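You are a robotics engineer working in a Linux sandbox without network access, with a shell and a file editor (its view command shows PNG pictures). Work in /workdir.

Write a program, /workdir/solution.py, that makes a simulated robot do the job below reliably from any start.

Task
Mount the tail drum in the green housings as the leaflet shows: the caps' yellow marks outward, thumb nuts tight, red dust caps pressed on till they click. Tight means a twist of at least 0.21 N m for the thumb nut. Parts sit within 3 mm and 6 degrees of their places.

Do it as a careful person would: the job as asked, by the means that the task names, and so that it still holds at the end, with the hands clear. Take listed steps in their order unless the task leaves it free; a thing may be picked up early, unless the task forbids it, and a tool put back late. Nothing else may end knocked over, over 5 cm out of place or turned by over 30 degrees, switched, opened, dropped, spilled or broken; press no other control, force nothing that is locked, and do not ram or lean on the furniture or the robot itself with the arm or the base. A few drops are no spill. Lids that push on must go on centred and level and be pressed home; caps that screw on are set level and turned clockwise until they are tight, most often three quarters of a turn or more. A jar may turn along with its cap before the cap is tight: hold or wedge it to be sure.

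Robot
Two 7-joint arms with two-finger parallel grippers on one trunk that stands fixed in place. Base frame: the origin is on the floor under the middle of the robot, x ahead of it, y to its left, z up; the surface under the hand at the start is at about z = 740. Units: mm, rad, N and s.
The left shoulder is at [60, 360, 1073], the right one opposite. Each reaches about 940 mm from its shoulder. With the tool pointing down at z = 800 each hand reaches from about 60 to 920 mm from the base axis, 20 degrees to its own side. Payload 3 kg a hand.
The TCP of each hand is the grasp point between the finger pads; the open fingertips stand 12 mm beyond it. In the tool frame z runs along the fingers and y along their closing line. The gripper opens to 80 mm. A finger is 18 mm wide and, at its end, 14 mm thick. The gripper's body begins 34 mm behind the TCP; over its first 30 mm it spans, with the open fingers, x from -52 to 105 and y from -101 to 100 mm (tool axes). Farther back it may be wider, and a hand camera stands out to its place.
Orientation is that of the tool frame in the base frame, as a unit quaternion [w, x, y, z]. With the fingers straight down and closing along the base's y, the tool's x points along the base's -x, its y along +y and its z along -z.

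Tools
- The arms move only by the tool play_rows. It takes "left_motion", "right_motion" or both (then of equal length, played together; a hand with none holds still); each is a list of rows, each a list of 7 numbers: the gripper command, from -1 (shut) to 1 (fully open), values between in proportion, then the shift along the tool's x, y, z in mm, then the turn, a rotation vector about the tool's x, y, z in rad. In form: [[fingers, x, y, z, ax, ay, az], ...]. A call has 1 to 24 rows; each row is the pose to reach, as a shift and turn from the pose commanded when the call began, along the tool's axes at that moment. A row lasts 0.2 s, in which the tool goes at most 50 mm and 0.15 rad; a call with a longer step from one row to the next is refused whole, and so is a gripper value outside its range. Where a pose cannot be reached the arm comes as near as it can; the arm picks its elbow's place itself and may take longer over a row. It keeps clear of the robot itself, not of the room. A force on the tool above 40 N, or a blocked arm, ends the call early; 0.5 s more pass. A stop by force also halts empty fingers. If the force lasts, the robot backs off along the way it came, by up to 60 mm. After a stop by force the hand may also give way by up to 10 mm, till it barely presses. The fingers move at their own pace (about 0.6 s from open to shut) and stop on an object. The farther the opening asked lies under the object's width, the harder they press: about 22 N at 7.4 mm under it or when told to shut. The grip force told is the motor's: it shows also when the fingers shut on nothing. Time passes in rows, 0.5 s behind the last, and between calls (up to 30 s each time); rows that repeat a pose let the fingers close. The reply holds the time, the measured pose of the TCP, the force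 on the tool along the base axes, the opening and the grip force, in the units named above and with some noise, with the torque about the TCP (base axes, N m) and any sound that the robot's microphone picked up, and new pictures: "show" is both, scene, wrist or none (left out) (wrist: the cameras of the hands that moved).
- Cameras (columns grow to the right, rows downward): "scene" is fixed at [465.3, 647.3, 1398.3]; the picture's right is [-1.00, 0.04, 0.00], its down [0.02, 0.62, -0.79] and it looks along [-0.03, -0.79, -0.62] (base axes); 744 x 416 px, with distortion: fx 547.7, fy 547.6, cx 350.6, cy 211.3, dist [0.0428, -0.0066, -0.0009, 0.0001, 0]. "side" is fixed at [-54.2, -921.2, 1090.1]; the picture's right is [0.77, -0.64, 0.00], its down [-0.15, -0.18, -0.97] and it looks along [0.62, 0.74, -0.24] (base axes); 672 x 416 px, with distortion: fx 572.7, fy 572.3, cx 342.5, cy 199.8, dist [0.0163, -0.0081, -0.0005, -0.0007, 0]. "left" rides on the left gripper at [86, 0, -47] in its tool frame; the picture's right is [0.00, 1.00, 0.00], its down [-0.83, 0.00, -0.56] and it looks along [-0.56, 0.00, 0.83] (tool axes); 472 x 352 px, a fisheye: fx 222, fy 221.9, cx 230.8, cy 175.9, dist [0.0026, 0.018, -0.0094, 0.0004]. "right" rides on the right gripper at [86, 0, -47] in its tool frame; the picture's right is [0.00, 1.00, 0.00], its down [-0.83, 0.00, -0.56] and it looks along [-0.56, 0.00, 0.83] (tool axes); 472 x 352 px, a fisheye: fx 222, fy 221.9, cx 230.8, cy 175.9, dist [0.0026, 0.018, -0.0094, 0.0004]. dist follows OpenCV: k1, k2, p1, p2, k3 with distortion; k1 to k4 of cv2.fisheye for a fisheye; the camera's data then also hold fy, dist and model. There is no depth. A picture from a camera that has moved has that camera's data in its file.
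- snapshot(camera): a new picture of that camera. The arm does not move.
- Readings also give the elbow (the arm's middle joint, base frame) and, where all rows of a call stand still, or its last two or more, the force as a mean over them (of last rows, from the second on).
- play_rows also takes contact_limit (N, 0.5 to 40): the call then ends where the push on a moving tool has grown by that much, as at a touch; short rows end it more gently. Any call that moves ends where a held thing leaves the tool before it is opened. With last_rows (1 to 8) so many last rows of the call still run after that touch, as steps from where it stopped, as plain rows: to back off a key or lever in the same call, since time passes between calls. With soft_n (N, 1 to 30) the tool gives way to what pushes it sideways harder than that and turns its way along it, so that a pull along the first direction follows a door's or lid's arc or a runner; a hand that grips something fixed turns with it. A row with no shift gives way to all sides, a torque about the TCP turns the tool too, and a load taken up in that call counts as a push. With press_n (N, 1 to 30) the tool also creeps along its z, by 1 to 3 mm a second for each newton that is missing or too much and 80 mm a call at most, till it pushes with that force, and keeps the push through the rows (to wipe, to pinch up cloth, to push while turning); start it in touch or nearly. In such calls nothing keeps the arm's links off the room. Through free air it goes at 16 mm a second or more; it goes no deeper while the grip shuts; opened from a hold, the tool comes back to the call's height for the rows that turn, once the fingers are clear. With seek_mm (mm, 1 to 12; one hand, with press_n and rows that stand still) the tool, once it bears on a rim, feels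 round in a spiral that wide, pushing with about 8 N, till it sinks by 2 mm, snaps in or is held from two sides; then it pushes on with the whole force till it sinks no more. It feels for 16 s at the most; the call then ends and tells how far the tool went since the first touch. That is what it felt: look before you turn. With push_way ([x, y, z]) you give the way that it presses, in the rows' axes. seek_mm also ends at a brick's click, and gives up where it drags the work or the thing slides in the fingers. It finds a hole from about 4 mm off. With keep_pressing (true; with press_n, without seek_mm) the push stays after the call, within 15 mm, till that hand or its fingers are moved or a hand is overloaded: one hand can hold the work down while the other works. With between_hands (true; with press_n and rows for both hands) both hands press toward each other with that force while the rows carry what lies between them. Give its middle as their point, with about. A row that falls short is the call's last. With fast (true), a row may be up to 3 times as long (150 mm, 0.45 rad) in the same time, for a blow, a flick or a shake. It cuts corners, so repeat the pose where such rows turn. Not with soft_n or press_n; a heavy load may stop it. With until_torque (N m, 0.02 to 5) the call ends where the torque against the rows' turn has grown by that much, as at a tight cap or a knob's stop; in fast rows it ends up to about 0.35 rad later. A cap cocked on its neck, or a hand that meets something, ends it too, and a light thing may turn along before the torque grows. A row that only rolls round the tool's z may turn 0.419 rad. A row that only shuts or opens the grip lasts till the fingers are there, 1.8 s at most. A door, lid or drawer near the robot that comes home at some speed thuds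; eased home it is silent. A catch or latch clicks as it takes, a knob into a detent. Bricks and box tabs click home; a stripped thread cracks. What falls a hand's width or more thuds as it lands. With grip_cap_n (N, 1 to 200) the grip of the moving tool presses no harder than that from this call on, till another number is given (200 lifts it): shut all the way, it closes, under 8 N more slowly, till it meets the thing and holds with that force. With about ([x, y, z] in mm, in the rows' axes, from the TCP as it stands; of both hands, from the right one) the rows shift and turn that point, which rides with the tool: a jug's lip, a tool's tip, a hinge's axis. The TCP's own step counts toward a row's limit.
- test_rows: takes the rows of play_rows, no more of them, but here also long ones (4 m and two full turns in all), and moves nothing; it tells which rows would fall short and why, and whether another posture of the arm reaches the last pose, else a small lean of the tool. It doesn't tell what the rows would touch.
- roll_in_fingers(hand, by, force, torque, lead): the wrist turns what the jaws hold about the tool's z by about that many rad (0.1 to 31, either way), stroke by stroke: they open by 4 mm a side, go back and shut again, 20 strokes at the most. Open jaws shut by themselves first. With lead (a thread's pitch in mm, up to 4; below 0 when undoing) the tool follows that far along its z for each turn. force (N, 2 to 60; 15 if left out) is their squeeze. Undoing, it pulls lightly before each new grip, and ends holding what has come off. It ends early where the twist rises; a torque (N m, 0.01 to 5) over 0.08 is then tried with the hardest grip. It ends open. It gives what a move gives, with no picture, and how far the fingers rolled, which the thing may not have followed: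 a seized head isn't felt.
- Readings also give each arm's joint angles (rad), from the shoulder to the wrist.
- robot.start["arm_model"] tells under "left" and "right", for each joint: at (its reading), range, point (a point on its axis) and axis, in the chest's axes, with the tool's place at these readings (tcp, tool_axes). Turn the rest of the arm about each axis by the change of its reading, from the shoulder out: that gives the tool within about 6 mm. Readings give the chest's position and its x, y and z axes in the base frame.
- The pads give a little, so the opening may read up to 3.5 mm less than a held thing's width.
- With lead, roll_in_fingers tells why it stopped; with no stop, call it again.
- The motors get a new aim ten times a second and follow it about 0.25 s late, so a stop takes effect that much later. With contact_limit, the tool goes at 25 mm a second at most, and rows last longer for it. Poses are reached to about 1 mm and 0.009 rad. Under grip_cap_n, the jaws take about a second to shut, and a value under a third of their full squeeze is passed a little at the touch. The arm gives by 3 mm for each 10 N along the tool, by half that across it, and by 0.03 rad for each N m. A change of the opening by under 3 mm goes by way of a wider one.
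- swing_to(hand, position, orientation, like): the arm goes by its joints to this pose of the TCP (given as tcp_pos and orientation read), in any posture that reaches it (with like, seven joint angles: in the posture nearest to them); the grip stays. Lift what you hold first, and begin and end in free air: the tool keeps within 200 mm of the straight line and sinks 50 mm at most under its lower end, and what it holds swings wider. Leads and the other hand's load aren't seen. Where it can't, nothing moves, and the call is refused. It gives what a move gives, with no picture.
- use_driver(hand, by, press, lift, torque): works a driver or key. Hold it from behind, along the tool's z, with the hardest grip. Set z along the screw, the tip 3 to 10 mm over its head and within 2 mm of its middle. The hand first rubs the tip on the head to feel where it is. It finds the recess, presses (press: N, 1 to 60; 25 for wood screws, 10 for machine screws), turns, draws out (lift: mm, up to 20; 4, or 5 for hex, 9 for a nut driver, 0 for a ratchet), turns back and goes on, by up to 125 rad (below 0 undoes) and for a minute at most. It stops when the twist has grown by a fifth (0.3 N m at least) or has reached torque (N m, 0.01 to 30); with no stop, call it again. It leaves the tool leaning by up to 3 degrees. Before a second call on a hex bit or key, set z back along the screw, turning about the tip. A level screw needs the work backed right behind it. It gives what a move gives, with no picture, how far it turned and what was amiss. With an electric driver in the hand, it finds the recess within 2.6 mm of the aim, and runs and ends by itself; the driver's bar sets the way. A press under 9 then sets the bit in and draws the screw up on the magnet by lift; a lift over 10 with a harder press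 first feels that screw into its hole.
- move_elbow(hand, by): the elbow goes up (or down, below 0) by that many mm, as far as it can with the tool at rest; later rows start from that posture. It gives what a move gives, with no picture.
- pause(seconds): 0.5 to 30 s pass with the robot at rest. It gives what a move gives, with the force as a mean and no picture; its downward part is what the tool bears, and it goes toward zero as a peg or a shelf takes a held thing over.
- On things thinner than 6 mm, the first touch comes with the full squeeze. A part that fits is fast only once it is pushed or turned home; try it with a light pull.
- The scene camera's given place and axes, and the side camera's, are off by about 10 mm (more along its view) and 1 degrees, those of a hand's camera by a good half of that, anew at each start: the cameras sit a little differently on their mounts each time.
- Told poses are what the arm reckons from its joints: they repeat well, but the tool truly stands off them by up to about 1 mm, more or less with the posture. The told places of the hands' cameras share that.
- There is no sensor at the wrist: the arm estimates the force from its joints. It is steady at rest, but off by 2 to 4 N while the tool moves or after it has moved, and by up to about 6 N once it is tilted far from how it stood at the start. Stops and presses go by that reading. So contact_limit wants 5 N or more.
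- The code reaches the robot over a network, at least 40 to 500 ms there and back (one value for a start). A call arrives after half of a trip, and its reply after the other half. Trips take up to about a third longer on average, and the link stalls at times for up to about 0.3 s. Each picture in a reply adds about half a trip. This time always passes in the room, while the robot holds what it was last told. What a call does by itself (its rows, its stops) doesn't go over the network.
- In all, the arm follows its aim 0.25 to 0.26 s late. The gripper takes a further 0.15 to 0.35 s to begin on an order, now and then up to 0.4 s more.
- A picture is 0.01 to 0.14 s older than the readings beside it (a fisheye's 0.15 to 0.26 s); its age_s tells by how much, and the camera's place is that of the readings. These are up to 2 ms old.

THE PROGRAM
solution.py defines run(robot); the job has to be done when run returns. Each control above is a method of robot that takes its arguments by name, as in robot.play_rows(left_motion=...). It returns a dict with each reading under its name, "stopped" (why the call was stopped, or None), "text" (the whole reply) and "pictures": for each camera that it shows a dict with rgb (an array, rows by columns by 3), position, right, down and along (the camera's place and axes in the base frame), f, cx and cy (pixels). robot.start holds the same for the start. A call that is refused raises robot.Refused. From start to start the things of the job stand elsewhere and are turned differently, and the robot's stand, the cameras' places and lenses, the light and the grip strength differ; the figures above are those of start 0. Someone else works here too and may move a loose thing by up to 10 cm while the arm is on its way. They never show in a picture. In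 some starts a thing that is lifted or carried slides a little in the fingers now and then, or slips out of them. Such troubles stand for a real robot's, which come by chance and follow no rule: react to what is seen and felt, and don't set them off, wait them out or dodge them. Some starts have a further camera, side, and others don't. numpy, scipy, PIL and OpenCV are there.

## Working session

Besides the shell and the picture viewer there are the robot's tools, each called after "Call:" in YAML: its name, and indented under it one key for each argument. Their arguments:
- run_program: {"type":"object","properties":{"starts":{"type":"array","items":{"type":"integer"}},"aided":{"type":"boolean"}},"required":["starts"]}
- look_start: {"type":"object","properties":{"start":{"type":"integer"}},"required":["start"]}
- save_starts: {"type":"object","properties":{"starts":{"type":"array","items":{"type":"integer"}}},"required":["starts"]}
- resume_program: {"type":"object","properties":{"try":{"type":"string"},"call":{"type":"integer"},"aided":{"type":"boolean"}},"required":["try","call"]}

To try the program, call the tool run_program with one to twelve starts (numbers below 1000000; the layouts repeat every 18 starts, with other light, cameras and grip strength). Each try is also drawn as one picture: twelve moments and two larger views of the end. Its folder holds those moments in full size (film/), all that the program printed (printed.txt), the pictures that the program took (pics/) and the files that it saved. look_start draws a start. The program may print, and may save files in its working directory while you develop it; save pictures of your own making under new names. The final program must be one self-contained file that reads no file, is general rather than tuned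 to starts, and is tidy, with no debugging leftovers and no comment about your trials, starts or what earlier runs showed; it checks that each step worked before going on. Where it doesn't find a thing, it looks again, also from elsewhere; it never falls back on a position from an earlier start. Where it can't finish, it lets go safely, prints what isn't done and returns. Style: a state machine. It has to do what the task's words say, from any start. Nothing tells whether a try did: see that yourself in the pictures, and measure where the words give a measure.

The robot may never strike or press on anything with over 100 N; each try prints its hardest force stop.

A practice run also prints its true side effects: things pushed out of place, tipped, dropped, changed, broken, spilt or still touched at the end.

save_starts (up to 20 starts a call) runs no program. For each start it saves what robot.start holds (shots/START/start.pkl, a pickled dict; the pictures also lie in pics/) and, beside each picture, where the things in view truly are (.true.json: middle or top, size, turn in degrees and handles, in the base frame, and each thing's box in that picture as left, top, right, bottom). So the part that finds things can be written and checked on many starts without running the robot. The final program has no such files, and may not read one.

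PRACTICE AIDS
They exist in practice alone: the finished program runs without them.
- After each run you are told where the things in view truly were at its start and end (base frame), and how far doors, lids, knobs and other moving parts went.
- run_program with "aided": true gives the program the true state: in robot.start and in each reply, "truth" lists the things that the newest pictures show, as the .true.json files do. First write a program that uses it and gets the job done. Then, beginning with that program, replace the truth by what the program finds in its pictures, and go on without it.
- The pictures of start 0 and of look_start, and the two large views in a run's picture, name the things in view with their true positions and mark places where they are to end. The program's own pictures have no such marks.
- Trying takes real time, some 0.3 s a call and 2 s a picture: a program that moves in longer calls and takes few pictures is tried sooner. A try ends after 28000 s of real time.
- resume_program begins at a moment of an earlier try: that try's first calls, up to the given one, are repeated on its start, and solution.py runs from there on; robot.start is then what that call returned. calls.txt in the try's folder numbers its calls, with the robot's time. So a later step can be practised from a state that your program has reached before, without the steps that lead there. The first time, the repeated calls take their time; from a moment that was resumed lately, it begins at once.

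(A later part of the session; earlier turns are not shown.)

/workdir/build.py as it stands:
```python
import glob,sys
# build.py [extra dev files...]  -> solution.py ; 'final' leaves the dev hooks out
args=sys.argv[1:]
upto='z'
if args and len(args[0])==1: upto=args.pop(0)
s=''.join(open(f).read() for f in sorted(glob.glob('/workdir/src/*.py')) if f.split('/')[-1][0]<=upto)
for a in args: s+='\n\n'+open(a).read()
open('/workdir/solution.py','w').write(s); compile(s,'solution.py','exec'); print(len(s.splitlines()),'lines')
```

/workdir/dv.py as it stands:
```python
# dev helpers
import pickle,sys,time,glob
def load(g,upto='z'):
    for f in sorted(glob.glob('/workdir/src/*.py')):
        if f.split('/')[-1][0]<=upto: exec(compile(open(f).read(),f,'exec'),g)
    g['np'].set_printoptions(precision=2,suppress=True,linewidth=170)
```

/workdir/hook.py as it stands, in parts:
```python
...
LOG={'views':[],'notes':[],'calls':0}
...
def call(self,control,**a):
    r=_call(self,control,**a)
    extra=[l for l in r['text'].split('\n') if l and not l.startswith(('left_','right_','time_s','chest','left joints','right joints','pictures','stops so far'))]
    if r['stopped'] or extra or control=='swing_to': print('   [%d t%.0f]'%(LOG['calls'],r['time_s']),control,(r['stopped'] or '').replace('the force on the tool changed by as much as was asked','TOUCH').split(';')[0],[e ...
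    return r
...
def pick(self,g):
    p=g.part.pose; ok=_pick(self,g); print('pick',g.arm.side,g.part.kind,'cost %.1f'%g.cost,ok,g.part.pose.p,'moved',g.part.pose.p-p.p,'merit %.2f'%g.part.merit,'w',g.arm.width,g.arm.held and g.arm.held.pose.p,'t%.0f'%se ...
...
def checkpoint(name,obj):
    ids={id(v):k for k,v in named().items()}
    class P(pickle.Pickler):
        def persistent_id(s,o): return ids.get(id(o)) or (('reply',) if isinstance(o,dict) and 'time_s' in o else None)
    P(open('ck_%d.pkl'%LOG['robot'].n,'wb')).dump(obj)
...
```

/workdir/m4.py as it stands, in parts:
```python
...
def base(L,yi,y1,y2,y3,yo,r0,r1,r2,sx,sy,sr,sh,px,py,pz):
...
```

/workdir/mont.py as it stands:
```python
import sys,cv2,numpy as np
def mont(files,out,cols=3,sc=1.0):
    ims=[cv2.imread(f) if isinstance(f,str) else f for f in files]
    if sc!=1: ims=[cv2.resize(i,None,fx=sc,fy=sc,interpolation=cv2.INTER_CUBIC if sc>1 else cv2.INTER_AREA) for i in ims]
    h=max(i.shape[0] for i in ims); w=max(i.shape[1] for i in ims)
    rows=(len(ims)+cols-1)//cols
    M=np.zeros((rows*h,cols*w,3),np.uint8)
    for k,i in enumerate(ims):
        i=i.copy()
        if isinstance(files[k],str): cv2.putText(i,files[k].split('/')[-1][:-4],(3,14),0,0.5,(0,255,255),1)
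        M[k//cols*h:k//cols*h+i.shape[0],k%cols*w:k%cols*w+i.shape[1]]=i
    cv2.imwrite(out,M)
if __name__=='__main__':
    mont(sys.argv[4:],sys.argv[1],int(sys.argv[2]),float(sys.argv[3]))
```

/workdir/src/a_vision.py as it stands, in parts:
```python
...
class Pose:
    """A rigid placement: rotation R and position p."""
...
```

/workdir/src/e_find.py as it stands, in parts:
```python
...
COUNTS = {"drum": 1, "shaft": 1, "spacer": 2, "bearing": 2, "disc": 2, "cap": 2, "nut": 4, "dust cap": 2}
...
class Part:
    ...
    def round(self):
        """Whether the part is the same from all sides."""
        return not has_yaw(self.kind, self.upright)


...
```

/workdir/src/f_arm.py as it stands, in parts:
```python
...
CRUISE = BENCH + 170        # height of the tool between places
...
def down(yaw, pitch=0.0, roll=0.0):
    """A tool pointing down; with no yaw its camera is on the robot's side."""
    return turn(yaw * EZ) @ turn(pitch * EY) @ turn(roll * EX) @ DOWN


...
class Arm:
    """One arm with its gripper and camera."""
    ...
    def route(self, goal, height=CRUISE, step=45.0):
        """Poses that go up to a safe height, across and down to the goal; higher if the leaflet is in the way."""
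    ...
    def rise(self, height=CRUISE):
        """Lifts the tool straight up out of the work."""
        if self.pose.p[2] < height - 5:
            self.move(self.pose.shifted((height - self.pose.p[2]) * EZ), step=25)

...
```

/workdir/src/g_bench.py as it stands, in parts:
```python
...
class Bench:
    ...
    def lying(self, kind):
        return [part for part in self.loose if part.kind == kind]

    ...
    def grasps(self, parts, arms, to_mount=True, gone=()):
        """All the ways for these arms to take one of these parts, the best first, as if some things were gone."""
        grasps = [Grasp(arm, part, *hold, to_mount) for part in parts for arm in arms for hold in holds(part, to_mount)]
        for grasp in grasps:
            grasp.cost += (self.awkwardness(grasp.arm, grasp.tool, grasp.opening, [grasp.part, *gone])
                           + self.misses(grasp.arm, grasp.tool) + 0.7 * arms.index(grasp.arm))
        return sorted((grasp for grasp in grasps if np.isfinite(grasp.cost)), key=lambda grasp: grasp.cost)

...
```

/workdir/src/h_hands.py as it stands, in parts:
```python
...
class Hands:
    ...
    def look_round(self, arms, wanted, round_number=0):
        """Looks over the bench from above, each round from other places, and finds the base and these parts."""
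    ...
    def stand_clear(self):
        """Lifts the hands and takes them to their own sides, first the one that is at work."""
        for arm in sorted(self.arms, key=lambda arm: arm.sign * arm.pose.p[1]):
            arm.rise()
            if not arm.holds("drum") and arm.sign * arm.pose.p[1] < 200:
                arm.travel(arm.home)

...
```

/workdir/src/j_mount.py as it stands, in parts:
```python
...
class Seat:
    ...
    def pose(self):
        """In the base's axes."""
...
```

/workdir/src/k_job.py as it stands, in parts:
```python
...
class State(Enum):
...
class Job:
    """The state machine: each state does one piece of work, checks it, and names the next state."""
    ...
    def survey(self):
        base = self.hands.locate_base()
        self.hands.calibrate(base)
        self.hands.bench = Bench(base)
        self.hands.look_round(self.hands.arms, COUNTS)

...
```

```bash
cd /workdir && cat kin.py; cat dv2.py; cat exp11.py | head -60; cat s3.py
```

```text
from dv import *; load(globals())
from scipy.optimize import least_squares
M=pickle.load(open('shots/0/start.pkl','rb'))['arm_model']
def fk(side,q):
    m=M[side]; T=Pose()
    for a,p,d in zip(m['axis'],m['point'],np.array(q)-m['at']):
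        R=turn(unit(np.array(a))*d); T=T@Pose(np.array(p)-R@p,R)
    return Pose([0,0,1073])@T@Pose(m['tcp'],np.array(m['tool_axes']).T)
def ik(side,goal,like,w=None):
    lo,hi=np.array(M[side]['range']).T; w=np.ones(7) if w is None else np.array(w)
    def f(q):
        T=fk(side,q); return np.concatenate([T.p-goal.p,300*rotvec_of(T.R@goal.R.T),w*(q-like)])
    r=least_squares(f,np.clip(like,lo+.01,hi-.01),bounds=(lo,hi)); return r.x.round(2),round(norm(r.fun[:6]),1)
if __name__=='__main__':
    np.set_printoptions(suppress=True)
    for x in (510,600):
        print(ik('left',Pose([x,0,985],down(0,0,-np.pi/2)),[-.2,.35,.6,2.2,1,1.5,0],[3,3,3,.1,.1,.1,.1]))
        print(ik('left',Pose([x,0,985],down(0,0,-np.pi/2)),[-.2,.35,.6,2.2,-1,1.5,0],[3,3,3,.1,.1,.1,.1]))
    print(ik('left',Pose([380,450,1010],down(-20*DEG)),[0,-.2,0,2.4,0,1,0]))
    print(ik('left',Pose([510,-131,790],down(-90*DEG)),[0.5,.5,0,2,0,1,0]))
    for y in range(0,360,45): print(y,ik('left',Pose([279,357,768],down(y*DEG)),[0,-.5,0,2.8,1.2,1,0]),ik('left',Pose([279,357,768],down(y*DEG)),[0,-.5,0,2.8,-1.2,1,0]))
from mont import mont
def R_of(q): return Rotation.from_quat([q[1],q[2],q[3],q[0]]).as_matrix()
def overlay(view,items,zoom=None,size=420,gam=0.8):
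    """items: (shape,pose); zoom: (centre3d, half mm)"""
    im=(255*(view.rgb/255)**gam).astype(np.uint8)[:,:,::-1]
    if zoom is not None:
        c=view.project(zoom[0]); h=zoom[1]*222/norm(np.array(zoom[0])-view.pose.p); s=size/(2*h); o=c-h; W=H=size
    else: s=size/352; o=np.zeros(2); W,H=int(472*s),size
    im=cv2.warpAffine(im,np.array([[s,0,-o[0]*s],[0,s,-o[1]*s]]),(W,H),flags=cv2.INTER_CUBIC)
    for k,(sh,po) in enumerate(items):
        P,_=shown_edges(sh,po,view)
        for q in (view.project(P)-o)*s: cv2.circle(im,(int(q[0]*8),int(q[1]*8)),7,[(255,255,0),(255,0,255),(0,255,0),(0,0,255)][k%4],-1,cv2.LINE_AA,3)
    return im
def views0():
    sys.path.insert(0,'/workdir')
    V,_=pickle.load(open('/workdir/v/views0.pkl','rb')); out=[]
    for v in V:
        w=View(v.pic); w.pose=Pose(v.p,v.R); out.append(w)
    return out
def shapefit(make,p0,guess,views,spread,axes=np.eye(3),step=0.2,rounds=4):
    """fit shape parameters together with the pose (dev)"""
    p=np.array(p0,float); pose=guess
    for r in range(rounds):
        pose=fit(make(*p),pose if r else guess,views,spread,axes).pose
        sh=make(*p); J=[];O=[];T=[]
        from scipy.spatial import cKDTree
        for v in views:
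            P,Tn=shown_edges(sh,pose,v)
            if len(P)<8: continue
            n,o,s=seek_edges(v,P,Tn,2.5); px=v.project(P); cols=[]
            for k in range(len(p)):
                q=p.copy(); q[k]+=0.02; P2,_=shown_edges(make(*q),pose,v)
                d,i=cKDTree(P2).query(P); cols.append(np.where(d<0.1,((v.project(P2[i])-px)*n).sum(1)/0.02,0))
            pull=np.stack([((v.project(P+0.1*e)-px)*n).sum(1) for e in np.eye(3)],1)*10
            J.append(np.hstack([np.array(cols).T,pull@axes,np.cross(P-pose.p,pull)@axes*DEG])); O.append(o); T.append(np.tanh(s/.06)**2)
        J=np.vstack(J);O=np.concatenate(O);T=np.concatenate(T); x=np.zeros(J.shape[1])
        pr=np.diag(np.concatenate([np.full(len(p),.3),10/np.array(spread,float)**2]))
        for _ in range(5):
            w=T/(1+((O-J@x)/.8)**2)**2; x=np.linalg.solve(J.T*w@J+pr,J.T*w@O)
        p+=x[:len(p)]
    f=fit(make(*p),pose,views,spread,axes)
    return p,f
def loadrun(d):
    d=d if '/' in d else glob.glob('/workdir/runs/'+d)[-1]
    L=pickle.load(open(d+'/log.pkl','rb')); V=[]
    for n,l in enumerate(L['views']):
        v=View.__new__(View); v.rgb=cv2.imdecode(l['jpg'],1).astype(np.float32); v.n=n; v.side=l['side']; v.call=l['call']; v.width=l['width']
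        v.told,v.pose,v.tool=Pose(*l['told']),Pose(*l['pose']),Pose(*l['tool']); v.focal,v.centre,v.dist=l['focal'],l['centre'],l['dist']
        v.screens=[(hand_shape(l['width']),v.tool)]; V.append(v)
    return L,V
def shape_of(n): return BASE if n=='base' else SHAPES.get(n)
def show(d,idx,cols=3,size=460,zoom=None):
    L,V=loadrun(d); ims=[]
    for i in idx:
        i%=len(V)
        N=[n for n in L['notes'] if i in n[1] and shape_of(n[0])]
        last={}
        for n in N: last[n[0],tuple((n[3][0]/15).round())]=n
        items=[(shape_of(n[0]),Pose(*n[3])) for n in last.values()]
        im=overlay(V[i],items,(items[-1][1].p,zoom) if zoom and items else None,size)
        cv2.putText(im,f'{i} {V[i].side[0]} c{V[i].call} '+' '.join('%s %.2f'%(n[0],n[4]) for n in last.values()),(3,14),0,0.45,(0,255,255),1); ims.append(im)
    mont(ims,'/workdir/v/a.png',cols)
KIND={'tail drum':'drum','drum shaft':'shaft','brass spacer':'spacer','ball bearing':'bearing','end disc':'disc','housing cap':'cap','thumb nut':'nut','dust cap':'dust cap'}
def truth_pose(t):
    k=KIND[t['name']]; c=np.array(t['centre'],float)
    if k=='cap': return Pose(c-[0,0,23],turn(EZ*(t['yaw']-90)*DEG))
    if k in('nut','dust cap') or (k=='bearing' and c[2]<756): return Pose(c)
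    return Pose.along(c,level(t['yaw']*DEG))
def dataset(i,tags=('high',)):
    d=glob.glob(f'/workdir/runs/00[56]_start{i}')[0]; cal=pickle.load(open('/workdir/v/cal.pkl','rb')); V=[]
    for l in pickle.load(open(d+'/log.pkl','rb')):
        if l['tag'] in tags:
            h=l['cam']; v=View(l['pic']); x=cal[d[9:],h]; v.pose=v.told@Pose(x[:3],turn(x[3:]/100)); v.side=h
            v.tool=Pose(l['last'][h+'_tcp_pos'],R_of(l['last'][h+'_orientation'])); v.screens=[(hand_shape(80),v.tool)]; V.append(v)
    return V,[(KIND[t['name']],truth_pose(t)) for t in pickle.load(open('/workdir/v/truth.pkl','rb'))[i]]
def main(robot):
    H,J,state=restore('/workdir/runs/027_start40/ck_355.pkl'); a=H.arms[0]; L=H.link
    _p=Arm.play
    def play(s,path,look=False,**o):
        v=_p(s,path,look,**o)
        if len(path)==12 and s.width<30:
            st=L.reply['stopped']; r=robot.snapshot(camera='left'); t=min([t for t in r['truth'] if 'nut' in t['name']],key=lambda t:norm(np.array(t['centre'][:2])-a.pose.p[:2]))
            print('stroke',o,bool(st),a.pose.p,'yaw %.1f'%(heading(-a.pose.R[:,0])/DEG),a.width,a.reading('grip_force'),'NUT',t['yaw'],t['centre'])
        return v
    Arm.play=play
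    _t=tighten_nut
    def tn(*k):
        r=robot.snapshot(camera='left'); print([(t['yaw'],t['centre']) for t in r['truth'] if 'nut' in t['name'] and t['centre'][2]>800]); _t(*k)
    globals()['tighten_nut']=tn
    J.fit_nut()
from dv import *; load(globals()); exec(open('/workdir/dv2.py').read())
# s3.py RUN "[idx]" half scale cols : crops around the TCP
L,V=loadrun(sys.argv[1]); ims=[]; h=int(sys.argv[3]); s=float(sys.argv[4])
for i in eval(sys.argv[2]):
    v=V[i]; im=(255*(v.rgb/255)**0.8).astype(np.uint8)[:,:,::-1]; c=v.project(v.tool([0,0,10])).astype(int)
    M=np.array([[s,0,-(c[0]-h)*s],[0,s,-(c[1]-h)*s]],float); im=cv2.warpAffine(im,M,(int(2*h*s),int(2*h*s)),flags=cv2.INTER_CUBIC)
    cv2.putText(im,f'{i}{v.side[0]} c{v.call}',(3,14),0,0.5,(0,255,255),1); ims.append(im)
mont(ims,'/workdir/v/a.png',int(sys.argv[5]))
```

```bash
cd /workdir && for d in 026_start19 026_start24 026_start31 027_start36 027_start41 027_start42 027_start45 027_start47; do echo "== $d"; grep -n -B3 -A9 "slipped" runs/$d/printed.txt | grep -v "^--" | grep -v "   truth\|STATE RECOVER" | cut -c1-230 | grep "pick\|slipped\|stock\|heard\|AGAIN" ; done | head -70
```

```text
== 026_start19
11-pick left drum cost 0.1 True [657.56 233.55 768.11] moved [ 1.19  0.54 -0.  ] merit 0.67 w 55.4 [-0.12  0.    1.76] t127
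12-   [48 t130] play_rows stopped in row 11 (left hand): the held thing left the tool ['heard: thud']
13:TROUBLE While taking up the drum: the drum slipped out of the fingers. t130 call 48 views 34
16-stock [708.07 -30.06 784.18] drum(656,236,767)0.70 shaft(591,-57,768)0.50 spacer(480,-253,752)0.59 spacer(664,-437,752)0.54 bearing(713,-342,760)0.44 bearing(480,-182,759)0.41 disc(557,-285,780)0.62 disc(534,188,779)0.58 cap(69
18-pick right spacer cost 1.2 True [ 482.05 -252.84  753.01] moved [1.41 0.66 0.02] merit 0.53 w 25.2 [0.8  0.   3.87] t168
22-pick left drum cost 0.1 True [657.09 236.3  767.91] moved [ 0.37  0.04 -0.06] merit 0.67 w 55.2 [0.18 0.   1.6 ] t194
34-pick right spacer cost 0.3 False [ 600.62 -432.19  753.11] moved [-0.18 -0.21  0.04] merit 0.50 w 35.5 None t275
36-pick right spacer cost 1.7 False [ 600.62 -432.19  753.11] moved [0. 0. 0.] merit 0.50 w 35.5 None t275
37:TROUBLE While putting on the spacers and bearings: the spacer slipped out of the fingers. t288 call 114 views 65
44-stock [705.78 -29.32 784.2 ] disc(557,-285,780)0.62 disc(534,188,779)0.58 cap(692,-239,739)0.57 cap(781,155,740)0.53 nut(734,278,747)0.66 nut(825,-404,747)0.61 nut(672,349,747)0.60 nut(771,-346,747)0.58 dust cap(694,295,748)0.6
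== 026_start24
90:TROUBLE While fitting the caps: the cap slipped out of the fingers. t448 call 226 views 103
97-stock [510.56  70.32 784.11] cap(279,357,740)0.60 cap(471,-163,739)0.53 nut(484,290,747)0.65 nut(636,76,747)0.58 nut(622,24,747)0.55 nut(531,-155,747)0.49 dust cap(484,250,748)0.65 dust cap(623,-74,747)0.60
99-pick left cap cost 0.2 True [ 470.49 -163.68  739.88] moved [-0.82 -0.48 -0.07] merit 0.66 w 32.0 [-0.43  0.   28.24] t479
== 026_start31
100:TROUBLE While fitting and tightening the thumb nuts: the nut slipped out of the fingers. t508 call 248 views 110
107-stock [608.56  19.9  784.12] nut(721,96,747)0.61 nut(600,-265,747)0.58 nut(780,247,747)0.57 nut(673,-199,747)0.53 dust cap(591,379,747)0.62 dust cap(465,-194,748)0.55
109-pick left nut cost 0.0 True [782.07 247.44 747.59] moved [1.45 0.06 0.07] merit 0.59 w 27.0 [ 0.55 -0.    9.  ] t536
== 027_start36
16:TROUBLE While putting on the spacers and bearings: the spacer slipped out of the fingers. t126 call 58 views 40
19-stock [ 557.51 -130.09  784.05] disc(394,106,779)0.55 disc(381,-445,779)0.54 cap(601,170,740)0.54 cap(701,-443,740)0.35 nut(424,35,747)0.69 nut(586,32,747)0.61 nut(488,-380,747)0.56 nut(553,-302,747)0.56 dust cap(325,172,748)0.
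22-AGAIN spacer [470.3  186.71 753.02] -> (array([474.76, 193.39, 753.05]), array([-0.95,  0.32,  0.  ]), 0.48)
23-pick right spacer cost 0.6 False [474.76 193.39 753.05] moved [4.46 6.67 0.03] merit 0.48 w 34.9 None t159
24-pick right spacer cost 0.7 True [ 581.93 -488.02  753.04] moved [0.49 0.6  0.02] merit 0.47 w 25.0 [1.26 0.   2.02] t172
== 027_start41
30:TROUBLE While putting on the spacers and bearings: the spacer slipped out of the fingers. t214 call 105 views 49
33-stock [558.91  20.81 784.18] disc(409,244,779)0.62 disc(418,-294,779)0.62 cap(638,216,740)0.51 cap(527,-195,739)0.42 nut(611,-253,747)0.64 nut(346,376,747)0.61 nut(689,-111,747)0.57 nut(670,7,747)0.55 dust cap(622,-176,747)0.62
36-pick right spacer cost 0.0 True [ 344.96 -222.37  752.97] moved [0.72 0.92 0.04] merit 0.57 w 25.2 [1.67 0.   2.34] t242
138:TROUBLE While fitting and tightening the thumb nuts: the nut slipped out of the fingers. t587 call 328 views 128
143-stock [559.33  19.62 784.07] nut(346,376,747)0.69 nut(671,7,747)0.58 nut(608,-252,747)0.55 nut(689,-110,747)0.52 dust cap(481,221,748)0.63 dust cap(622,-176,748)0.58
145-pick right nut cost 0.7 True [ 608.65 -251.38  747.76] moved [0.1  0.73 0.13] merit 0.62 w 26.9 [-0.06  0.    8.77] t616
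== 027_start42
3-stock [507.76  69.99 784.17] drum(638,286,767)0.71 shaft(363,57,767)0.40 spacer(432,222,752)0.67 spacer(307,-110,753)0.49 bearing(268,-9,759)0.47 bearing(555,447,759)0.42 disc(376,330,779)0.61 disc(332,-268,779)0.61 cap(466,-162
5:TROUBLE While taking up the drum: the spacer slipped out of the fingers. t67 call 23 views 28
8-stock [508.44  69.75 784.18] drum(638,286,767)0.55 shaft(361,57,767)0.48 spacer(427,218,752)0.61 spacer(308,-111,753)0.47 bearing(555,448,759)0.42 bearing(268,-10,759)0.41 disc(332,-269,779)0.63 disc(375,330,779)0.50 cap(279,356
10-pick left spacer cost 0.9 True [428.1  218.96 752.82] moved [ 0.79  0.19 -0.05] merit 0.50 w 25.2 [1.13 0.   3.65] t102
13-pick left bearing cost 0.0 True [556.19 449.09 759.88] moved [ 0.56  0.94 -0.05] merit 0.48 w 13.8 [0.24 0.   7.54] t132
14-   [57 t139] play_rows stopped in row 19 (left hand): the held thing left the tool ['heard: thud']
15:TROUBLE While taking up the drum: the bearing slipped out of the fingers. t141 call 58 views 41
18-stock [509.33  69.88 784.18] drum(637,287,768)0.55 shaft(363,57,767)0.49 spacer(598,-178,753)0.43 spacer(307,-111,753)0.42 bearing(269,-9,760)0.40 bearing(582,-413,760)0.20 disc(376,330,779)0.61 disc(332,-268,779)0.51 cap(279,3
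20-AGAIN bearing [ 582.02 -413.37  760.02] -> (array([ 559.99, -498.59,  759.99]), array([-0.,  1., -0.]), 0.39)
21-pick right bearing cost 2.6 False [ 559.99 -498.59  759.99] moved [-22.04 -85.22  -0.02] merit 0.39 w 22.5 None t179
22-pick left drum cost 0.2 True [638.62 287.29 767.56] moved [ 0.72  0.19 -0.45] merit 0.72 w 55.2 [ 0.93 -0.    2.23] t194
== 027_start45
25:TROUBLE While putting on the spacers and bearings: the spacer slipped out of the fingers. t232 call 107 views 49
28-stock [558.72 -28.04 784.11] disc(408,168,779)0.62 disc(354,-370,779)0.61 cap(527,174,740)0.55 cap(326,-169,739)0.53 nut(673,307,747)0.53 nut(667,127,747)0.49 nut(605,-190,747)0.48 nut(668,-181,747)0.45 dust cap(398,-399,747)0.
31-pick right spacer cost 0.1 True [ 604.28 -270.46  752.93] moved [0.61 0.12 0.04] merit 0.41 w 25.3 [1.46 0.   2.02] t263
== 027_start47
186-pick right nut cost 0.0 True [ 669.93 -374.95  747.8 ] moved [-0.33 -0.77 -0.03] merit 0.54 w 26.6 [-0.61 -0.    8.22] t1176
188:TROUBLE While fitting and tightening the thumb nuts: the nut slipped out of the fingers. t1180 call 382 views 132
193-stock [ 507.25 -129.8   784.12] nut(287,-327,747)0.56 nut(663,-369,747)0.50 dust cap(371,227,747)0.66 dust cap(452,-271,747)0.61
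195-pick right nut cost 0.0 True [ 663.35 -369.72  747.38] moved [-0.26  0.02 -0.09] merit 0.57 w 26.9 [-0.79  0.    8.07] t1216
```

View /workdir/start0/pics/000_scene.png

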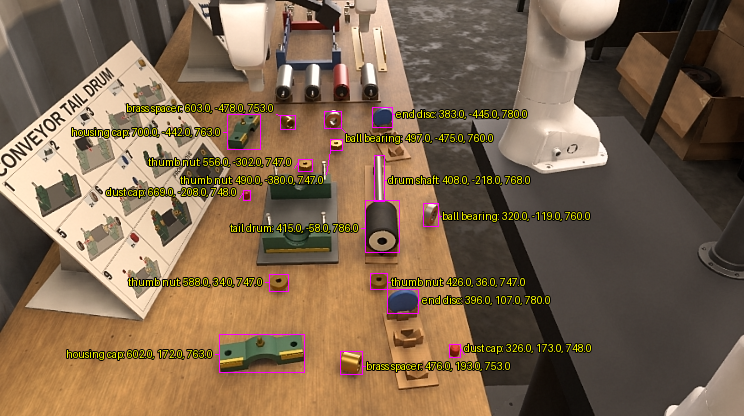

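```bash
cd /workdir && for d in 026_start19 026_start24 026_start31 027_start36 027_start41 027_start42 027_start45 027_start47; do echo "== $d"; grep -n "left the tool" runs/$d/printed.txt | cut -c1-150; done; sed -n 44,49p runs/026_start19/calls.txt | cut -c1-200; ls runs/026_start19 | head -30 | tr '\n' ' '
```

```text
== 026_start19
12:   [48 t130] play_rows stopped in row 11 (left hand): the held thing left the tool ['heard: thud']
40:   [115 t290] play_rows stopped in row 1 (right hand): the held thing left the tool []
41:TROUBLE While looking round again: a move was stopped in row 1 (right hand): the held thing left the tool; the commanded pose is now the measured o
== 026_start24
93:   [227 t449] play_rows stopped in row 1 (left hand): the held thing left the tool []
94:TROUBLE While looking round again: a move was stopped in row 1 (left hand): the held thing left the tool; the commanded pose is now the measured on
== 026_start31
103:   [249 t508] play_rows stopped in row 1 (left hand): the held thing left the tool []
104:TROUBLE While looking round again: a move was stopped in row 1 (left hand): the held thing left the tool; the commanded pose is now the measured o
== 027_start36
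== 027_start41
== 027_start42
14:   [57 t139] play_rows stopped in row 19 (left hand): the held thing left the tool ['heard: thud']
== 027_start45
== 027_start47
187:   [381 t1178] play_rows stopped in row 7 (right hand): the held thing left the tool []
44 119.2 s play_rows
45 123.2 s play_rows
46 125.6 s play_rows
47 127.3 s play_rows
48 130.2 s play_rows
49 133.0 s play_rows
calls.txt ck_114.pkl ck_115.pkl ck_121.pkl ck_14.pkl ck_155.pkl ck_174.pkl ck_194.pkl ck_219.pkl ck_231.pkl ck_251.pkl ck_271.pkl ck_289.pkl ck_304.pkl ck_328.pkl ck_357.pkl ck_385.pkl ck_411.pkl ck_424.pkl ck_437.pkl ck_445.pkl ck_48.pkl ck_53.pkl ck_73.pkl ck_90.pkl film film.png log.pkl pics printed.txt 
```

```bash
cd /workdir && grep -h "SLID" runs/02[67]*/printed.txt | cut -c1-150 | head -30; grep -c SLID runs/02[67]*/printed.txt | tr '\n' ' '
```

```text
   hold v158 nut SLID [-0.01 -0.    8.92] firm [-0.06  0.58  2.23] free [-0.19  0.61  2.32] ax [-0.62  0.    0.  ] 0.70
   hold v34 bearing SLID [0.31 0.   8.34] firm [ 0.02 -0.49  2.13] free [ 0.33 -0.47  1.91] ax [-13.95  -0.01   1.73] 0.52
   hold v34 drum SLID [0.84 0.   1.62] firm [-0.23  0.01  2.01] free [-0.24  0.01  2.01] ax [-0.    0.01 -0.13] 0.68
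   hold v53 spacer SLID [-0.13  0.    2.43] firm [0.16 0.03 2.31] free [ 2.29 -0.06  0.04] ax [-0.02  0.   -1.23] 0.71
   hold v34 spacer SLID [-1.57 -0.    4.7 ] firm [0.   0.92 0.31] free [0.06 0.99 0.24] ax [-0. -0.  0.] 0.61
   hold v91 bearing SLID [0.67 0.   5.77] firm [0.11 0.51 1.73] free [1.91 0.82 0.02] ax [-0.03  0.   -1.7 ] 0.70
   hold v63 spacer SLID [-2.67 -0.   13.03] firm [-0.02  0.73  0.14] free [-0.03  0.77  0.16] ax [ 0. -0.  0.] 0.56
   hold v163 dust cap SLID [-5.34  0.    8.35] firm [-0.06  0.01  4.37] free [-1.1   0.02  5.17] ax [23.27 -0.   17.47] 0.62
   hold v166 dust cap SLID [-0.21 -0.    6.68] firm [-0.16  1.22  1.61] free [-2.79  0.81  3.18] ax [-27.09   0.01  -5.68] 0.75
   hold v79 bearing SLID [-1.29  0.    6.48] firm [-0.2   0.77  2.59] free [-0.64  0.78  2.91] ax [ 0.   -0.02  0.22] 0.70
   hold v28 drum SLID [ 0.75 -0.    6.44] firm [0.38 0.06 4.68] free [0.39 0.08 4.65] ax [-0.    0.03 -0.62] 0.70
   hold v229 dust cap SLID [0.18 0.   6.97] firm [-0.14  1.05 -0.16] free [-1.96  0.9   0.87] ax [-4.08  0.01  0.15] 0.69
   hold v138 nut SLID [-0.06  0.    8.77] firm [-0.18  0.77  2.04] free [-0.99  0.72  2.47] ax [0.2 0.  0. ] 0.69
   hold v178 dust cap SLID [ 1.16 -0.    6.43] firm [0.1 0.4 3.6] free [0.69 0.49 3.21] ax [16.76  0.    2.45] 0.58
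   hold v47 spacer SLID [ 0.31 -0.    1.9 ] firm [-0.02  1.04  0.18] free [-0.05  1.05  0.19] ax [0.   0.01 0.06] 0.67
   hold v58 spacer SLID [-0.98  0.    2.58] firm [0.23 0.99 0.22] free [0.66 1.03 0.04] ax [-0.   -0.01  0.09] 0.65
   hold v161 dust cap SLID [0.14 0.   7.56] firm [-0.05  1.64 -0.23] free [-0.2   1.67 -0.14] ax [-5.29 -0.01  0.19] 0.63
   hold v145 cap SLID [-1.29 -0.   27.59] firm [-0.33  0.71  5.54] free [-0.29  0.69  5.65] ax [0.67 0.   0.  ] 0.64
   hold v155 nut SLID [ 0.02 -0.    8.33] firm [-0.05  0.55  3.25] free [-0.26  0.54  3.37] ax [-1.55  0.01  0.01] 0.79
   hold v189 dust cap SLID [-0.66 -0.    6.7 ] firm [-0.09  0.43  0.21] free [-1.47  0.3   1.06] ax [16.3  -0.    2.39] 0.56
   hold v28 spacer SLID [-0.16  0.    5.1 ] firm [-0.06  0.83 -0.52] free [-0.18  0.86 -0.45] ax [ 0.   -0.    0.01] 0.51
   hold v158 dust cap SLID [1.71 0.   7.49] firm [-0.17  1.47  0.54] free [-2.51  1.36  2.17] ax [-2.99 -0.01  0.08] 0.79
   hold v59 spacer SLID [0.33 0.   6.64] firm [0.09 0.06 1.68] free [0.17 0.08 1.63] ax [-0.   -0.01  0.12] 0.73
   hold v98 disc SLID [-1.    0.   26.29] firm [0.03 0.17 5.23] free [0.61 0.24 4.42] ax [-0.   -0.   -0.02] 0.83
   hold v142 nut SLID [-0.79  0.    8.07] firm [-0.2   0.16  3.74] free [-1.08  0.17  4.31] ax [0.17 0.   0.  ] 0.67
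   hold v31 spacer SLID [-0.3  -0.    3.66] firm [ 0.43  0.98 -0.33] free [ 1.31  1.   -0.79] ax [ 0.01  0.   -0.  ] 0.60
   hold v34 drum SLID [-0.27  0.    1.87] firm [0.09 0.49 2.29] free [0.1  0.5  2.29] ax [ 0.    0.01 -0.15] 0.64
   hold v48 spacer SLID [1.56 0.   2.41] firm [0.2  1.   0.13] free [0.43 1.02 0.04] ax [-0.    0.    0.03] 0.75
   hold v56 spacer SLID [1.29 0.   2.77] firm [-0.04  0.9   0.74] free [-0.09  0.92  0.76] ax [-0.    0.    0.61] 0.74
   hold v105 cap SLID [-0.65 -0.   28.55] firm [-0.26  0.85  3.4 ] free [-0.21  0.89  3.38] ax [0.17 0.01 0.  ] 0.70
runs/026_start19/printed.txt:1 runs/026_start20/printed.txt:0 runs/026_start21/printed.txt:1 runs/026_start24/printed.txt:0 runs/026_start26/printed.txt:1 runs/026_start29/printed.txt:1 runs/026_start30/printed.txt:2 runs/026_start31/printed.txt:0 runs/026_start33/printed.txt:3 runs/026_start35/printed.txt:1 runs/027_start36/printed.txt:1 runs/027_start40/printed.txt:1 runs/027_start41/printed.txt:2 runs/027_start42/printed.txt:0 runs/027_start43/printed.txt:3 runs/027_start45/printed.txt:3 runs/027_start46/printed.txt:2 runs/027_start47/printed.txt:3 runs/027_start50/printed.txt:5 runs/027_start52/printed.txt:0 
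```

```bash
cd /workdir && cat > exp12.py <<'EOF'
def main(robot):
    J=Job(robot); J.survey(); H=J.hands; B=H.bench; L=H.link
    rng=np.random.default_rng(int(abs(B.base.p[0]*1000))%9999)
    Arm.mind_load=lambda s:None
    order=[p for k in ('dust cap','disc','nut','cap','bearing','spacer') for p in B.lying(k)]
    for p in order:
        try:
            for _ in range(2):
                g=B.grasps([p],H.arms)[:1]
                if g and g[0].cost<6 and H.pick(g[0]): break
            else: continue
            a=g[0].arm
            goal=Pose(B.base.p*[1,1,0]+[0,a.sign*75,CRUISE],down(rng.choice([-1,0,1])*np.pi/2))
            path=a.route(goal,CRUISE,35); n=int(rng.integers(0,max(1,len(path)-3)))
            rows=a.rows(a.pose,path[:n+3])
            for r in rows[n:]: r[0]=float(np.clip((a.width+10)/40-1,-1,1))
            a.grip=rows[-1][0]; a.held=None
            L.call('play_rows',**{a.side+'_motion':rows[:24]})
            print('DROP',p.kind,p.pose.p.round(),'row',n,'of',len(path),path[min(n+2,len(path)-1)].p.round())
            a.rise()
        except Trouble as e: print('T',e)
    H.stand_clear(); checkpoint('x',(H,J,State.RECOVER))
    H.look_round(H.arms,COUNTS)
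    r=robot.snapshot(camera='scene'); LOG['truth']=r['truth']
    cv2.imwrite('scene_end.png',r['pictures']['scene']['rgb'][:,:,::-1])
    print(r['truth'][0])
EOF
python build.py hook.py dev.py exp12.py
```

```text
2336 lines
```

Call:
run_program:
  starts: [1,2,4,7]
  aided: true

```text
start 1: the program ran to its end; ended at 287 s after 135 calls; force stops 0; side effects: ball bearing on the floor; end disc is still touched; spacer was dropped, not set down; ball bearing was dropped, not set down; thumb nut was dropped, not set down; thumb nut was dropped, not set down; picture: runs/043_start1/film.png
truly, at the start (base frame, mm): tail drum middle [658.0, 234.0, 768.0], turned 162.0 degrees; drum shaft middle [594.0, -57.0, 768.0], turned -90.0 degrees; brass spacer middle [773.0, 347.0, 753.0], turned 60.0 degrees; ball bearing middle [473.0, 292.0, 760.0], turned -3.0 degrees; end disc middle [535.0, 189.0, 780.0], turned -95.0 degrees; housing cap middle [782.0, 156.0, 763.0], turned -109.0 degrees; brass spacer middle [665.0, -437.0, 753.0], turned 65.0 degrees; ball bearing middle [715.0, -344.0, 760.0], turned 125.0 degrees; end disc middle [559.0, -285.0, 780.0], turned -98.0 degrees; housing cap middle [695.0, -239.0, 763.0], turned 120.0 degrees; dust cap middle [695.0, 297.0, 748.0], turned 168.0 degrees; thumb nut middle [735.0, 279.0, 747.0], turned 10.0 degrees; thumb nut middle [674.0, 349.0, 747.0], turned -84.0 degrees; dust cap middle [516.0, -410.0, 748.0], turned -166.0 degrees; thumb nut middle [828.0, -405.0, 747.0], turned -97.0 degrees; thumb nut middle [774.0, -347.0, 747.0], turned -57.0 degrees
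truly, at the end (base frame, mm):

start 2: the program ran to its end; ended at 263 s after 117 calls; force stops 0; side effects: housing cap was dropped, not set down; ball bearing was dropped, not set down; ball bearing was dropped, not set down; thumb nut was dropped, not set down; spacer was dropped, not set down; thumb nut was dropped, not set down; picture: runs/043_start2/film.png
truly, at the start (base frame, mm): tail drum middle [602.0, 426.0, 768.0], turned -94.0 degrees; drum shaft middle [452.0, -20.0, 768.0], turned -90.0 degrees; brass spacer middle [362.0, 353.0, 753.0], turned 110.0 degrees; ball bearing middle [375.0, 90.0, 760.0], turned -135.0 degrees; end disc middle [404.0, 238.0, 780.0], turned -91.0 degrees; housing cap middle [675.0, 283.0, 763.0], turned 173.0 degrees; brass spacer middle [469.0, -327.0, 753.0], turned -144.0 degrees; ball bearing middle [367.0, 42.0, 760.0], turned 73.0 degrees; end disc middle [470.0, -250.0, 780.0], turned -83.0 degrees; housing cap middle [741.0, -217.0, 763.0], turned -38.0 degrees; dust cap middle [581.0, 214.0, 748.0], turned -158.0 degrees; thumb nut middle [716.0, 156.0, 747.0], turned 6.0 degrees; thumb nut middle [713.0, -12.0, 747.0], turned -70.0 degrees; dust cap middle [655.0, -197.0, 748.0], turned 109.0 degrees; thumb nut middle [566.0, -263.0, 747.0], turned -34.0 degrees; thumb nut middle [383.0, -283.0, 747.0], turned -109.0 degrees
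truly, at the end (base frame, mm): tail drum middle [602.0, 426.0, 768.0], turned -94.0 degrees; drum shaft middle [451.0, -19.0, 768.0], turned -90.0 degrees; brass spacer middle [464.0, 266.0, 753.0], turned 138.0 degrees; ball bearing middle [482.0, 143.0, 751.0], turned 0.0 degrees; end disc middle [404.0, 261.0, 767.0], turned 89.0 degrees; housing cap middle [675.0, 283.0, 763.0], turned 173.0 degrees; brass spacer middle [469.0, -327.0, 753.0], turned -144.0 degrees; ball bearing middle [389.0, 44.0, 760.0], turned 79.0 degrees; end disc middle [470.0, -287.0, 744.0], turned -78.0 degrees; housing cap middle [674.0, -109.0, 763.0], turned -110.0 degrees; dust cap middle [590.0, 212.0, 747.0], turned -105.0 degrees; thumb nut middle [716.0, 156.0, 747.0], turned 6.0 degrees; thumb nut middle [712.0, -11.0, 747.0], turned -71.0 degrees; dust cap middle [720.0, -202.0, 748.0], turned 92.0 degrees; thumb nut middle [568.0, -262.0, 747.0], turned -35.0 degrees; thumb nut middle [374.0, -262.0, 751.0], turned -7.0 degrees

start 4: the program ran to its end; ended at 356 s after 147 calls; force stops 0; side effects: spacer on the floor; thumb nut was dropped, not set down; thumb nut was dropped, not set down; thumb nut was dropped, not set down; housing cap was dropped, not set down; thumb nut was dropped, not set down; picture: runs/043_start4/film.png
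truly, at the start (base frame, mm): tail drum middle [514.0, 255.0, 768.0], turned -93.0 degrees; drum shaft middle [400.0, -90.0, 768.0], turned -90.0 degrees; brass spacer middle [477.0, 114.0, 753.0], turned 161.0 degrees; ball bearing middle [423.0, 139.0, 760.0], turned 6.0 degrees; end disc middle [360.0, 156.0, 779.0], turned -118.0 degrees; housing cap middle [625.0, 191.0, 763.0], turned 121.0 degrees; brass spacer middle [357.0, -353.0, 753.0], turned 36.0 degrees; ball bearing middle [574.0, -281.0, 760.0], turned 101.0 degrees; end disc middle [429.0, -318.0, 780.0], turned -119.0 degrees; housing cap middle [585.0, -391.0, 763.0], turned -9.0 degrees; dust cap middle [463.0, -107.0, 748.0], turned 86.0 degrees; thumb nut middle [686.0, 289.0, 747.0], turned 75.0 degrees; thumb nut middle [334.0, 97.0, 747.0], turned 95.0 degrees; dust cap middle [738.0, -310.0, 748.0], turned 83.0 degrees; thumb nut middle [336.0, -245.0, 747.0], turned 12.0 degrees; thumb nut middle [662.0, -101.0, 747.0], turned -95.0 degrees
truly, at the end (base frame, mm): tail drum middle [514.0, 255.0, 768.0], turned -93.0 degrees; drum shaft middle [400.0, -90.0, 768.0], turned -90.0 degrees; brass spacer middle [477.0, 114.0, 753.0], turned 161.0 degrees; ball bearing middle [423.0, 139.0, 760.0], turned 6.0 degrees; end disc middle [469.0, 85.0, 763.0], turned -93.0 degrees; housing cap middle [570.0, 135.0, 756.0], turned 104.0 degrees; brass spacer middle [-262.0, -1378.0, 13.0], turned 179.0 degrees; ball bearing middle [564.0, -253.0, 760.0], turned 85.0 degrees; end disc middle [402.0, -354.0, 744.0], turned -74.0 degrees; housing cap middle [579.0, -203.0, 763.0], turned -63.0 degrees; dust cap middle [500.0, -47.0, 756.0], turned 174.0 degrees; thumb nut middle [620.0, 287.0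, 747.0], turned 107.0 degrees; thumb nut middle [448.0, 68.0, 747.0], turned 165.0 degrees; dust cap middle [712.0, -278.0, 748.0], turned 77.0 degrees; thumb nut middle [485.0, -153.0, 749.0], turned -66.0 degrees; thumb nut middle [661.0, -100.0, 747.0], turned -95.0 degrees

start 7: the program ran to its end; ended at 270 s after 128 calls; force stops 0; side effects: spacer was dropped, not set down; thumb nut was dropped, not set down; thumb nut was dropped, not set down; housing cap was dropped, not set down; ball bearing was dropped, not set down; picture: runs/043_start7/film.png
truly, at the start (base frame, mm): tail drum middle [381.0, 14.0, 786.0], turned -97.0 degrees; drum shaft middle [362.0, -145.0, 768.0], turned -97.0 degrees; brass spacer middle [615.0, 83.0, 753.0], turned -111.0 degrees; ball bearing middle [336.0, 273.0, 760.0], turned 154.0 degrees; end disc middle [410.0, 145.0, 780.0], turned -90.0 degrees; housing cap middle [420.0, 97.0, 763.0], turned -89.0 degrees; brass spacer middle [597.0, -415.0, 753.0], turned 15.0 degrees; ball bearing middle [340.0, -362.0, 760.0], turned 81.0 degrees; end disc middle [410.0, -405.0, 780.0], turned -90.0 degrees; housing cap middle [537.0, -305.0, 763.0], turned -32.0 degrees; dust cap middle [449.0, 9.0, 748.0], turned 111.0 degrees; thumb nut middle [562.0, 188.0, 747.0], turned 116.0 degrees; thumb nut middle [538.0, 269.0, 747.0], turned 155.0 degrees; dust cap middle [345.0, -267.0, 748.0], turned -171.0 degrees; thumb nut middle [438.0, -475.0, 747.0], turned 65.0 degrees; thumb nut middle [675.0, -117.0, 747.0], turned -10.0 degrees
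truly, at the end (base frame, mm): tail drum middle [381.0, 14.0, 786.0], turned -97.0 degrees; drum shaft middle [362.0, -145.0, 768.0], turned -97.0 degrees; brass spacer middle [500.0, 61.0, 753.0], turned -157.0 degrees; ball bearing middle [336.0, 273.0, 760.0], turned 154.0 degrees; end disc middle [484.0, 80.0, 763.0], turned -62.0 degrees; housing cap middle [420.0, 97.0, 763.0], turned -89.0 degrees; brass spacer middle [596.0, -414.0, 753.0], turned 16.0 degrees; ball bearing middle [491.0, -230.0, 751.0], turned -134.0 degrees; end disc middle [464.0, -256.0, 744.0], turned -147.0 degrees; housing cap middle [544.0, -249.0, 763.0], turned -53.0 degrees; dust cap middle [449.0, 9.0, 748.0], turned 111.0 degrees; thumb nut middle [561.0, 117.0, 747.0], turned 104.0 degrees; thumb nut middle [576.0, 267.0, 747.0], turned 20.0 degrees; dust cap middle [376.0, -249.0, 748.0], turned 168.0 degrees; thumb nut middle [438.0, -475.0, 747.0], turned 65.0 degrees; thumb nut middle [675.0, -116.0, 747.0], turned -10.0 degrees
```

```bash
cd /workdir && grep -h "^DROP\|^T \|^stock\|^{" runs/043_start*/printed.txt | cut -c1-420 && python -c "
import cv2,numpy as np
ims=[cv2.imread(f'runs/043_start{i}/scene_end.png') for i in (2,4,7)]
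ims=[cv2.resize(i[60:416,130:560],None,fx=1.5,fy=1.5,interpolation=cv2.INTER_CUBIC) for i in ims]
cv2.imwrite('v/a.png',np.hstack(ims))"
```

```text
stock [709.79 -30.55 784.17] drum(658,233,768)0.78 shaft(592,-58,767)0.47 spacer(773,345,753)0.66 spacer(665,-437,753)0.54 bearing(472,291,759)0.69 bearing(714,-343,760)0.45 disc(535,188,779)0.66 disc(557,-286,779)0.61 cap(693,-239,740)0.56 cap(782,155,740)0.56 nut(673,348,747)0.77 nut(734,278,747)0.63 nut(773,-347,747)0.57 nut(827,-404,747)0.53 dust cap(695,295,748)0.67 dust cap(516,-411,747)0.64
DROP dust cap [695. 296. 748.] row 7 of 18 [701. 188. 910.]
DROP disc [536. 188. 780.] row 4 of 10 [635. 106. 910.]
DROP disc [ 558. -286.  780.] row 5 of 10 [ 666. -157.  910.]
DROP nut [674. 349. 748.] row 0 of 13 [674. 350. 879.]
DROP nut [735. 279. 748.] row 11 of 21 [720. 141. 910.]
DROP nut [ 773. -348.  748.] row 8 of 21 [ 747. -248.  910.]
DROP nut [ 827. -405.  748.] row 12 of 18 [ 735. -170.  910.]
DROP cap [ 694. -240.  740.] row 3 of 8 [ 702. -173.  910.]
DROP cap [783. 156. 740.] row 2 of 18 [777. 149. 910.]
DROP bearing [473. 292. 760.] row 1 of 16 [472. 292. 910.]
DROP bearing [ 714. -345.  760.] row 6 of 11 [ 711. -174.  910.]
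DROP spacer [773. 347. 753.] row 13 of 20 [726. 120. 910.]
stock [708.59 -30.43 784.08] drum(657,233,768)0.76 shaft(592,-58,767)0.50 spacer(665,-437,753)0.57 spacer(805,101,753)0.52 bearing(829,-183,747)0.27 bearing(781,-508,760)0.20 disc(655,-206,780)0.20 disc(654,-196,744)0.12 cap(694,-225,740)0.57 cap(783,155,740)0.54 nut(676,349,747)0.76 nut(756,-271,747)0.61 nut(718,133,747)0.60 nut(781,-193,747)0.49 dust cap(572,-453,747)0.62 dust cap(769,200,747)0.36
stock [608.98  71.01 784.19] drum(601,426,767)0.68 shaft(451,-19,767)0.53 spacer(468,-325,752)0.61 spacer(361,353,752)0.54 bearing(373,91,759)0.45 bearing(365,43,760)0.39 disc(469,-248,779)0.64 disc(401,239,779)0.57 cap(739,-215,740)0.67 cap(677,282,739)0.35 nut(564,-261,747)0.77 nut(381,-282,747)0.73 nut(711,-10,747)0.57 nut(715,155,747)0.51 dust cap(653,-195,748)0.68 dust cap(580,215,748)0.56
DROP dust cap [ 654. -196.  748.] row 0 of 10 [ 654. -196.  878.]
DROP dust cap [582. 214. 748.] row 0 of 8 [582. 214. 880.]
DROP disc [ 469. -249.  780.] row 1 of 14 [ 482. -226.  910.]
DROP disc [404. 238. 780.] row 1 of 10 [433. 226. 910.]
DROP nut [ 565. -263.  748.] row 3 of 23 [ 569. -235.  910.]
DROP nut [ 382. -282.  747.] row 6 of 15 [ 485. -156.  910.]
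DROP nut [712. -11. 748.] row 1 of 10 [712. -11. 910.]
DROP cap [ 741. -216.  740.] row 12 of 22 [660. -87. 910.]
DROP cap [675. 283. 740.] row 3 of 17 [666. 261. 910.]
DROP bearing [375.  90. 760.] row 13 of 21 [540. 130. 910.]
DROP bearing [367.  42. 760.] row 3 of 18 [403.  57. 910.]
DROP spacer [363. 354. 753.] row 7 of 14 [510. 229. 910.]
stock [608.28  71.89 784.24] drum(601,426,767)0.63 shaft(450,-18,768)0.52 spacer(469,-325,752)0.57 spacer(463,266,753)0.51 bearing(387,44,760)0.51 bearing(480,145,750)0.35 disc(469,-285,743)0.74 disc(403,253,779)0.20 cap(672,-107,739)0.61 cap(676,284,740)0.36 nut(566,-261,747)0.72 nut(714,156,747)0.54 nut(710,-8,747)0.53 nut(370,-262,747)0.46 dust cap(719,-199,747)0.65 dust cap(590,212,747)0.41
{'name': 'tail drum', 'centre': [602.0, 426.0, 768.0], 'size': [76.0, 56.0, 56.0], 'yaw': -94.0, 'tilt': 0, 'foot_top_z': [740.0, 796.0]}
stock [558.53 -31.06 784.1 ] drum(513,253,768)0.66 shaft(398,-91,767)0.55 spacer(476,113,753)0.64 spacer(356,-354,752)0.55 bearing(422,138,760)0.45 bearing(573,-281,759)0.40 disc(427,-319,779)0.60 disc(359,155,779)0.60 cap(624,189,740)0.57 cap(584,-392,739)0.56 nut(333,96,747)0.62 nut(334,-246,747)0.59 nut(685,287,747)0.54 nut(659,-102,747)0.43 dust cap(736,-310,747)0.61 dust cap(461,-109,747)0.61
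DROP dust cap [ 738. -311.  748.] row 4 of 12 [ 670. -234.  910.]
DROP dust cap [ 463. -109.  748.] row 13 of 33 [503. -46. 910.]
DROP disc [ 428. -320.  780.] row 2 of 11 [ 461. -266.  910.]
DROP disc [360. 155. 780.] row 6 of 10 [530.  60. 910.]
DROP nut [334.  97. 748.] row 11 of 21 [466.  66. 910.]
DROP nut [ 336. -245.  747.] row 9 of 14 [ 514. -134.  910.]
DROP nut [686. 289. 748.] row 4 of 12 [638. 197. 910.]
DROP nut [ 662. -101.  748.] row 3 of 10 [628. -53. 910.]
DROP cap [625. 190. 740.] row 21 of 34 [581.  93. 910.]
DROP cap [ 584. -392.  739.] row 8 of 13 [ 564. -170.  910.]
DROP bearing [ 565. -283.  760.] row 5 of 17 [ 563. -229.  910.]
DROP spacer [ 355. -352.  753.] row 5 of 14 [ 436. -254.  910.]
stock [558.5  -30.87 784.15] drum(513,254,767)0.68 shaft(398,-91,767)0.55 spacer(476,113,753)0.63 bearing(422,138,759)0.44 bearing(561,-254,759)0.41 disc(400,-355,743)0.70 disc(466,84,780)0.27 cap(576,-203,739)0.53 cap(571,124,740)0.18 nut(619,285,747)0.72 nut(482,-155,747)0.58 nut(445,67,747)0.49 nut(658,-100,747)0.39 dust cap(709,-278,748)0.63
{'name': 'tail drum', 'centre': [514.0, 255.0, 768.0], 'size': [76.0, 56.0, 56.0], 'yaw': -93.0, 'tilt': 0, 'foot_top_z': [740.0, 796.0]}
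stock [559.68 -78.66 784.15] drum(380,15,786)0.75 shaft(361,-143,767)0.54 spacer(614,83,753)0.64 spacer(598,-412,752)0.59 bearing(341,-361,759)0.57 bearing(335,274,759)0.49 disc(409,146,779)0.68 disc(411,-403,779)0.61 cap(419,98,739)0.64 cap(537,-303,739)0.63 nut(439,-473,747)0.74 nut(537,269,747)0.72 nut(561,188,747)0.69 nut(674,-114,747)0.63 dust cap(448,9,747)0.67 dust cap(344,-265,747)0.62
DROP dust cap [ 346. -265.  748.] row 5 of 23 [ 390. -242.  910.]
DROP disc [409. 147. 780.] row 8 of 15 [509.  46. 910.]
DROP disc [ 411. -404.  780.] row 9 of 15 [ 523. -216.  910.]
DROP nut [538. 270. 747.] row 1 of 12 [538. 269. 910.]
DROP nut [562. 189. 747.] row 5 of 10 [560.  60. 910.]
DROP nut [ 675. -116.  747.] row 2 of 14 [ 665. -120.  910.]
DROP cap [ 537. -304.  739.] row 5 of 12 [ 548. -229.  910.]
DROP bearing [ 341. -361.  760.] row 22 of 28 [ 532. -180.  910.]
DROP spacer [615.  84. 753.] row 13 of 18 [568.   9. 910.]
DROP spacer [ 598. -413.  753.] row 1 of 12 [ 598. -413.  910.]
stock [559.58 -78.44 784.07] drum(379,15,786)0.74 shaft(361,-143,767)0.64 spacer(596,-411,752)0.58 spacer(499,62,752)0.51 bearing(336,274,759)0.49 bearing(492,-228,747)0.37 disc(463,-255,743)0.68 disc(480,83,779)0.21 cap(419,98,739)0.60 cap(543,-247,739)0.57 nut(438,-473,747)0.74 nut(560,118,747)0.64 nut(674,-114,747)0.63 nut(575,268,747)0.58 dust cap(376,-246,747)0.68 dust cap(448,10,747)0.66
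{'name': 'tail drum', 'centre': [381.0, 14.0, 786.0], 'size': [76.0, 56.0, 56.0], 'yaw': -97.0, 'tilt': 0, 'foot_top_z': [758.0, 814.0]}
```

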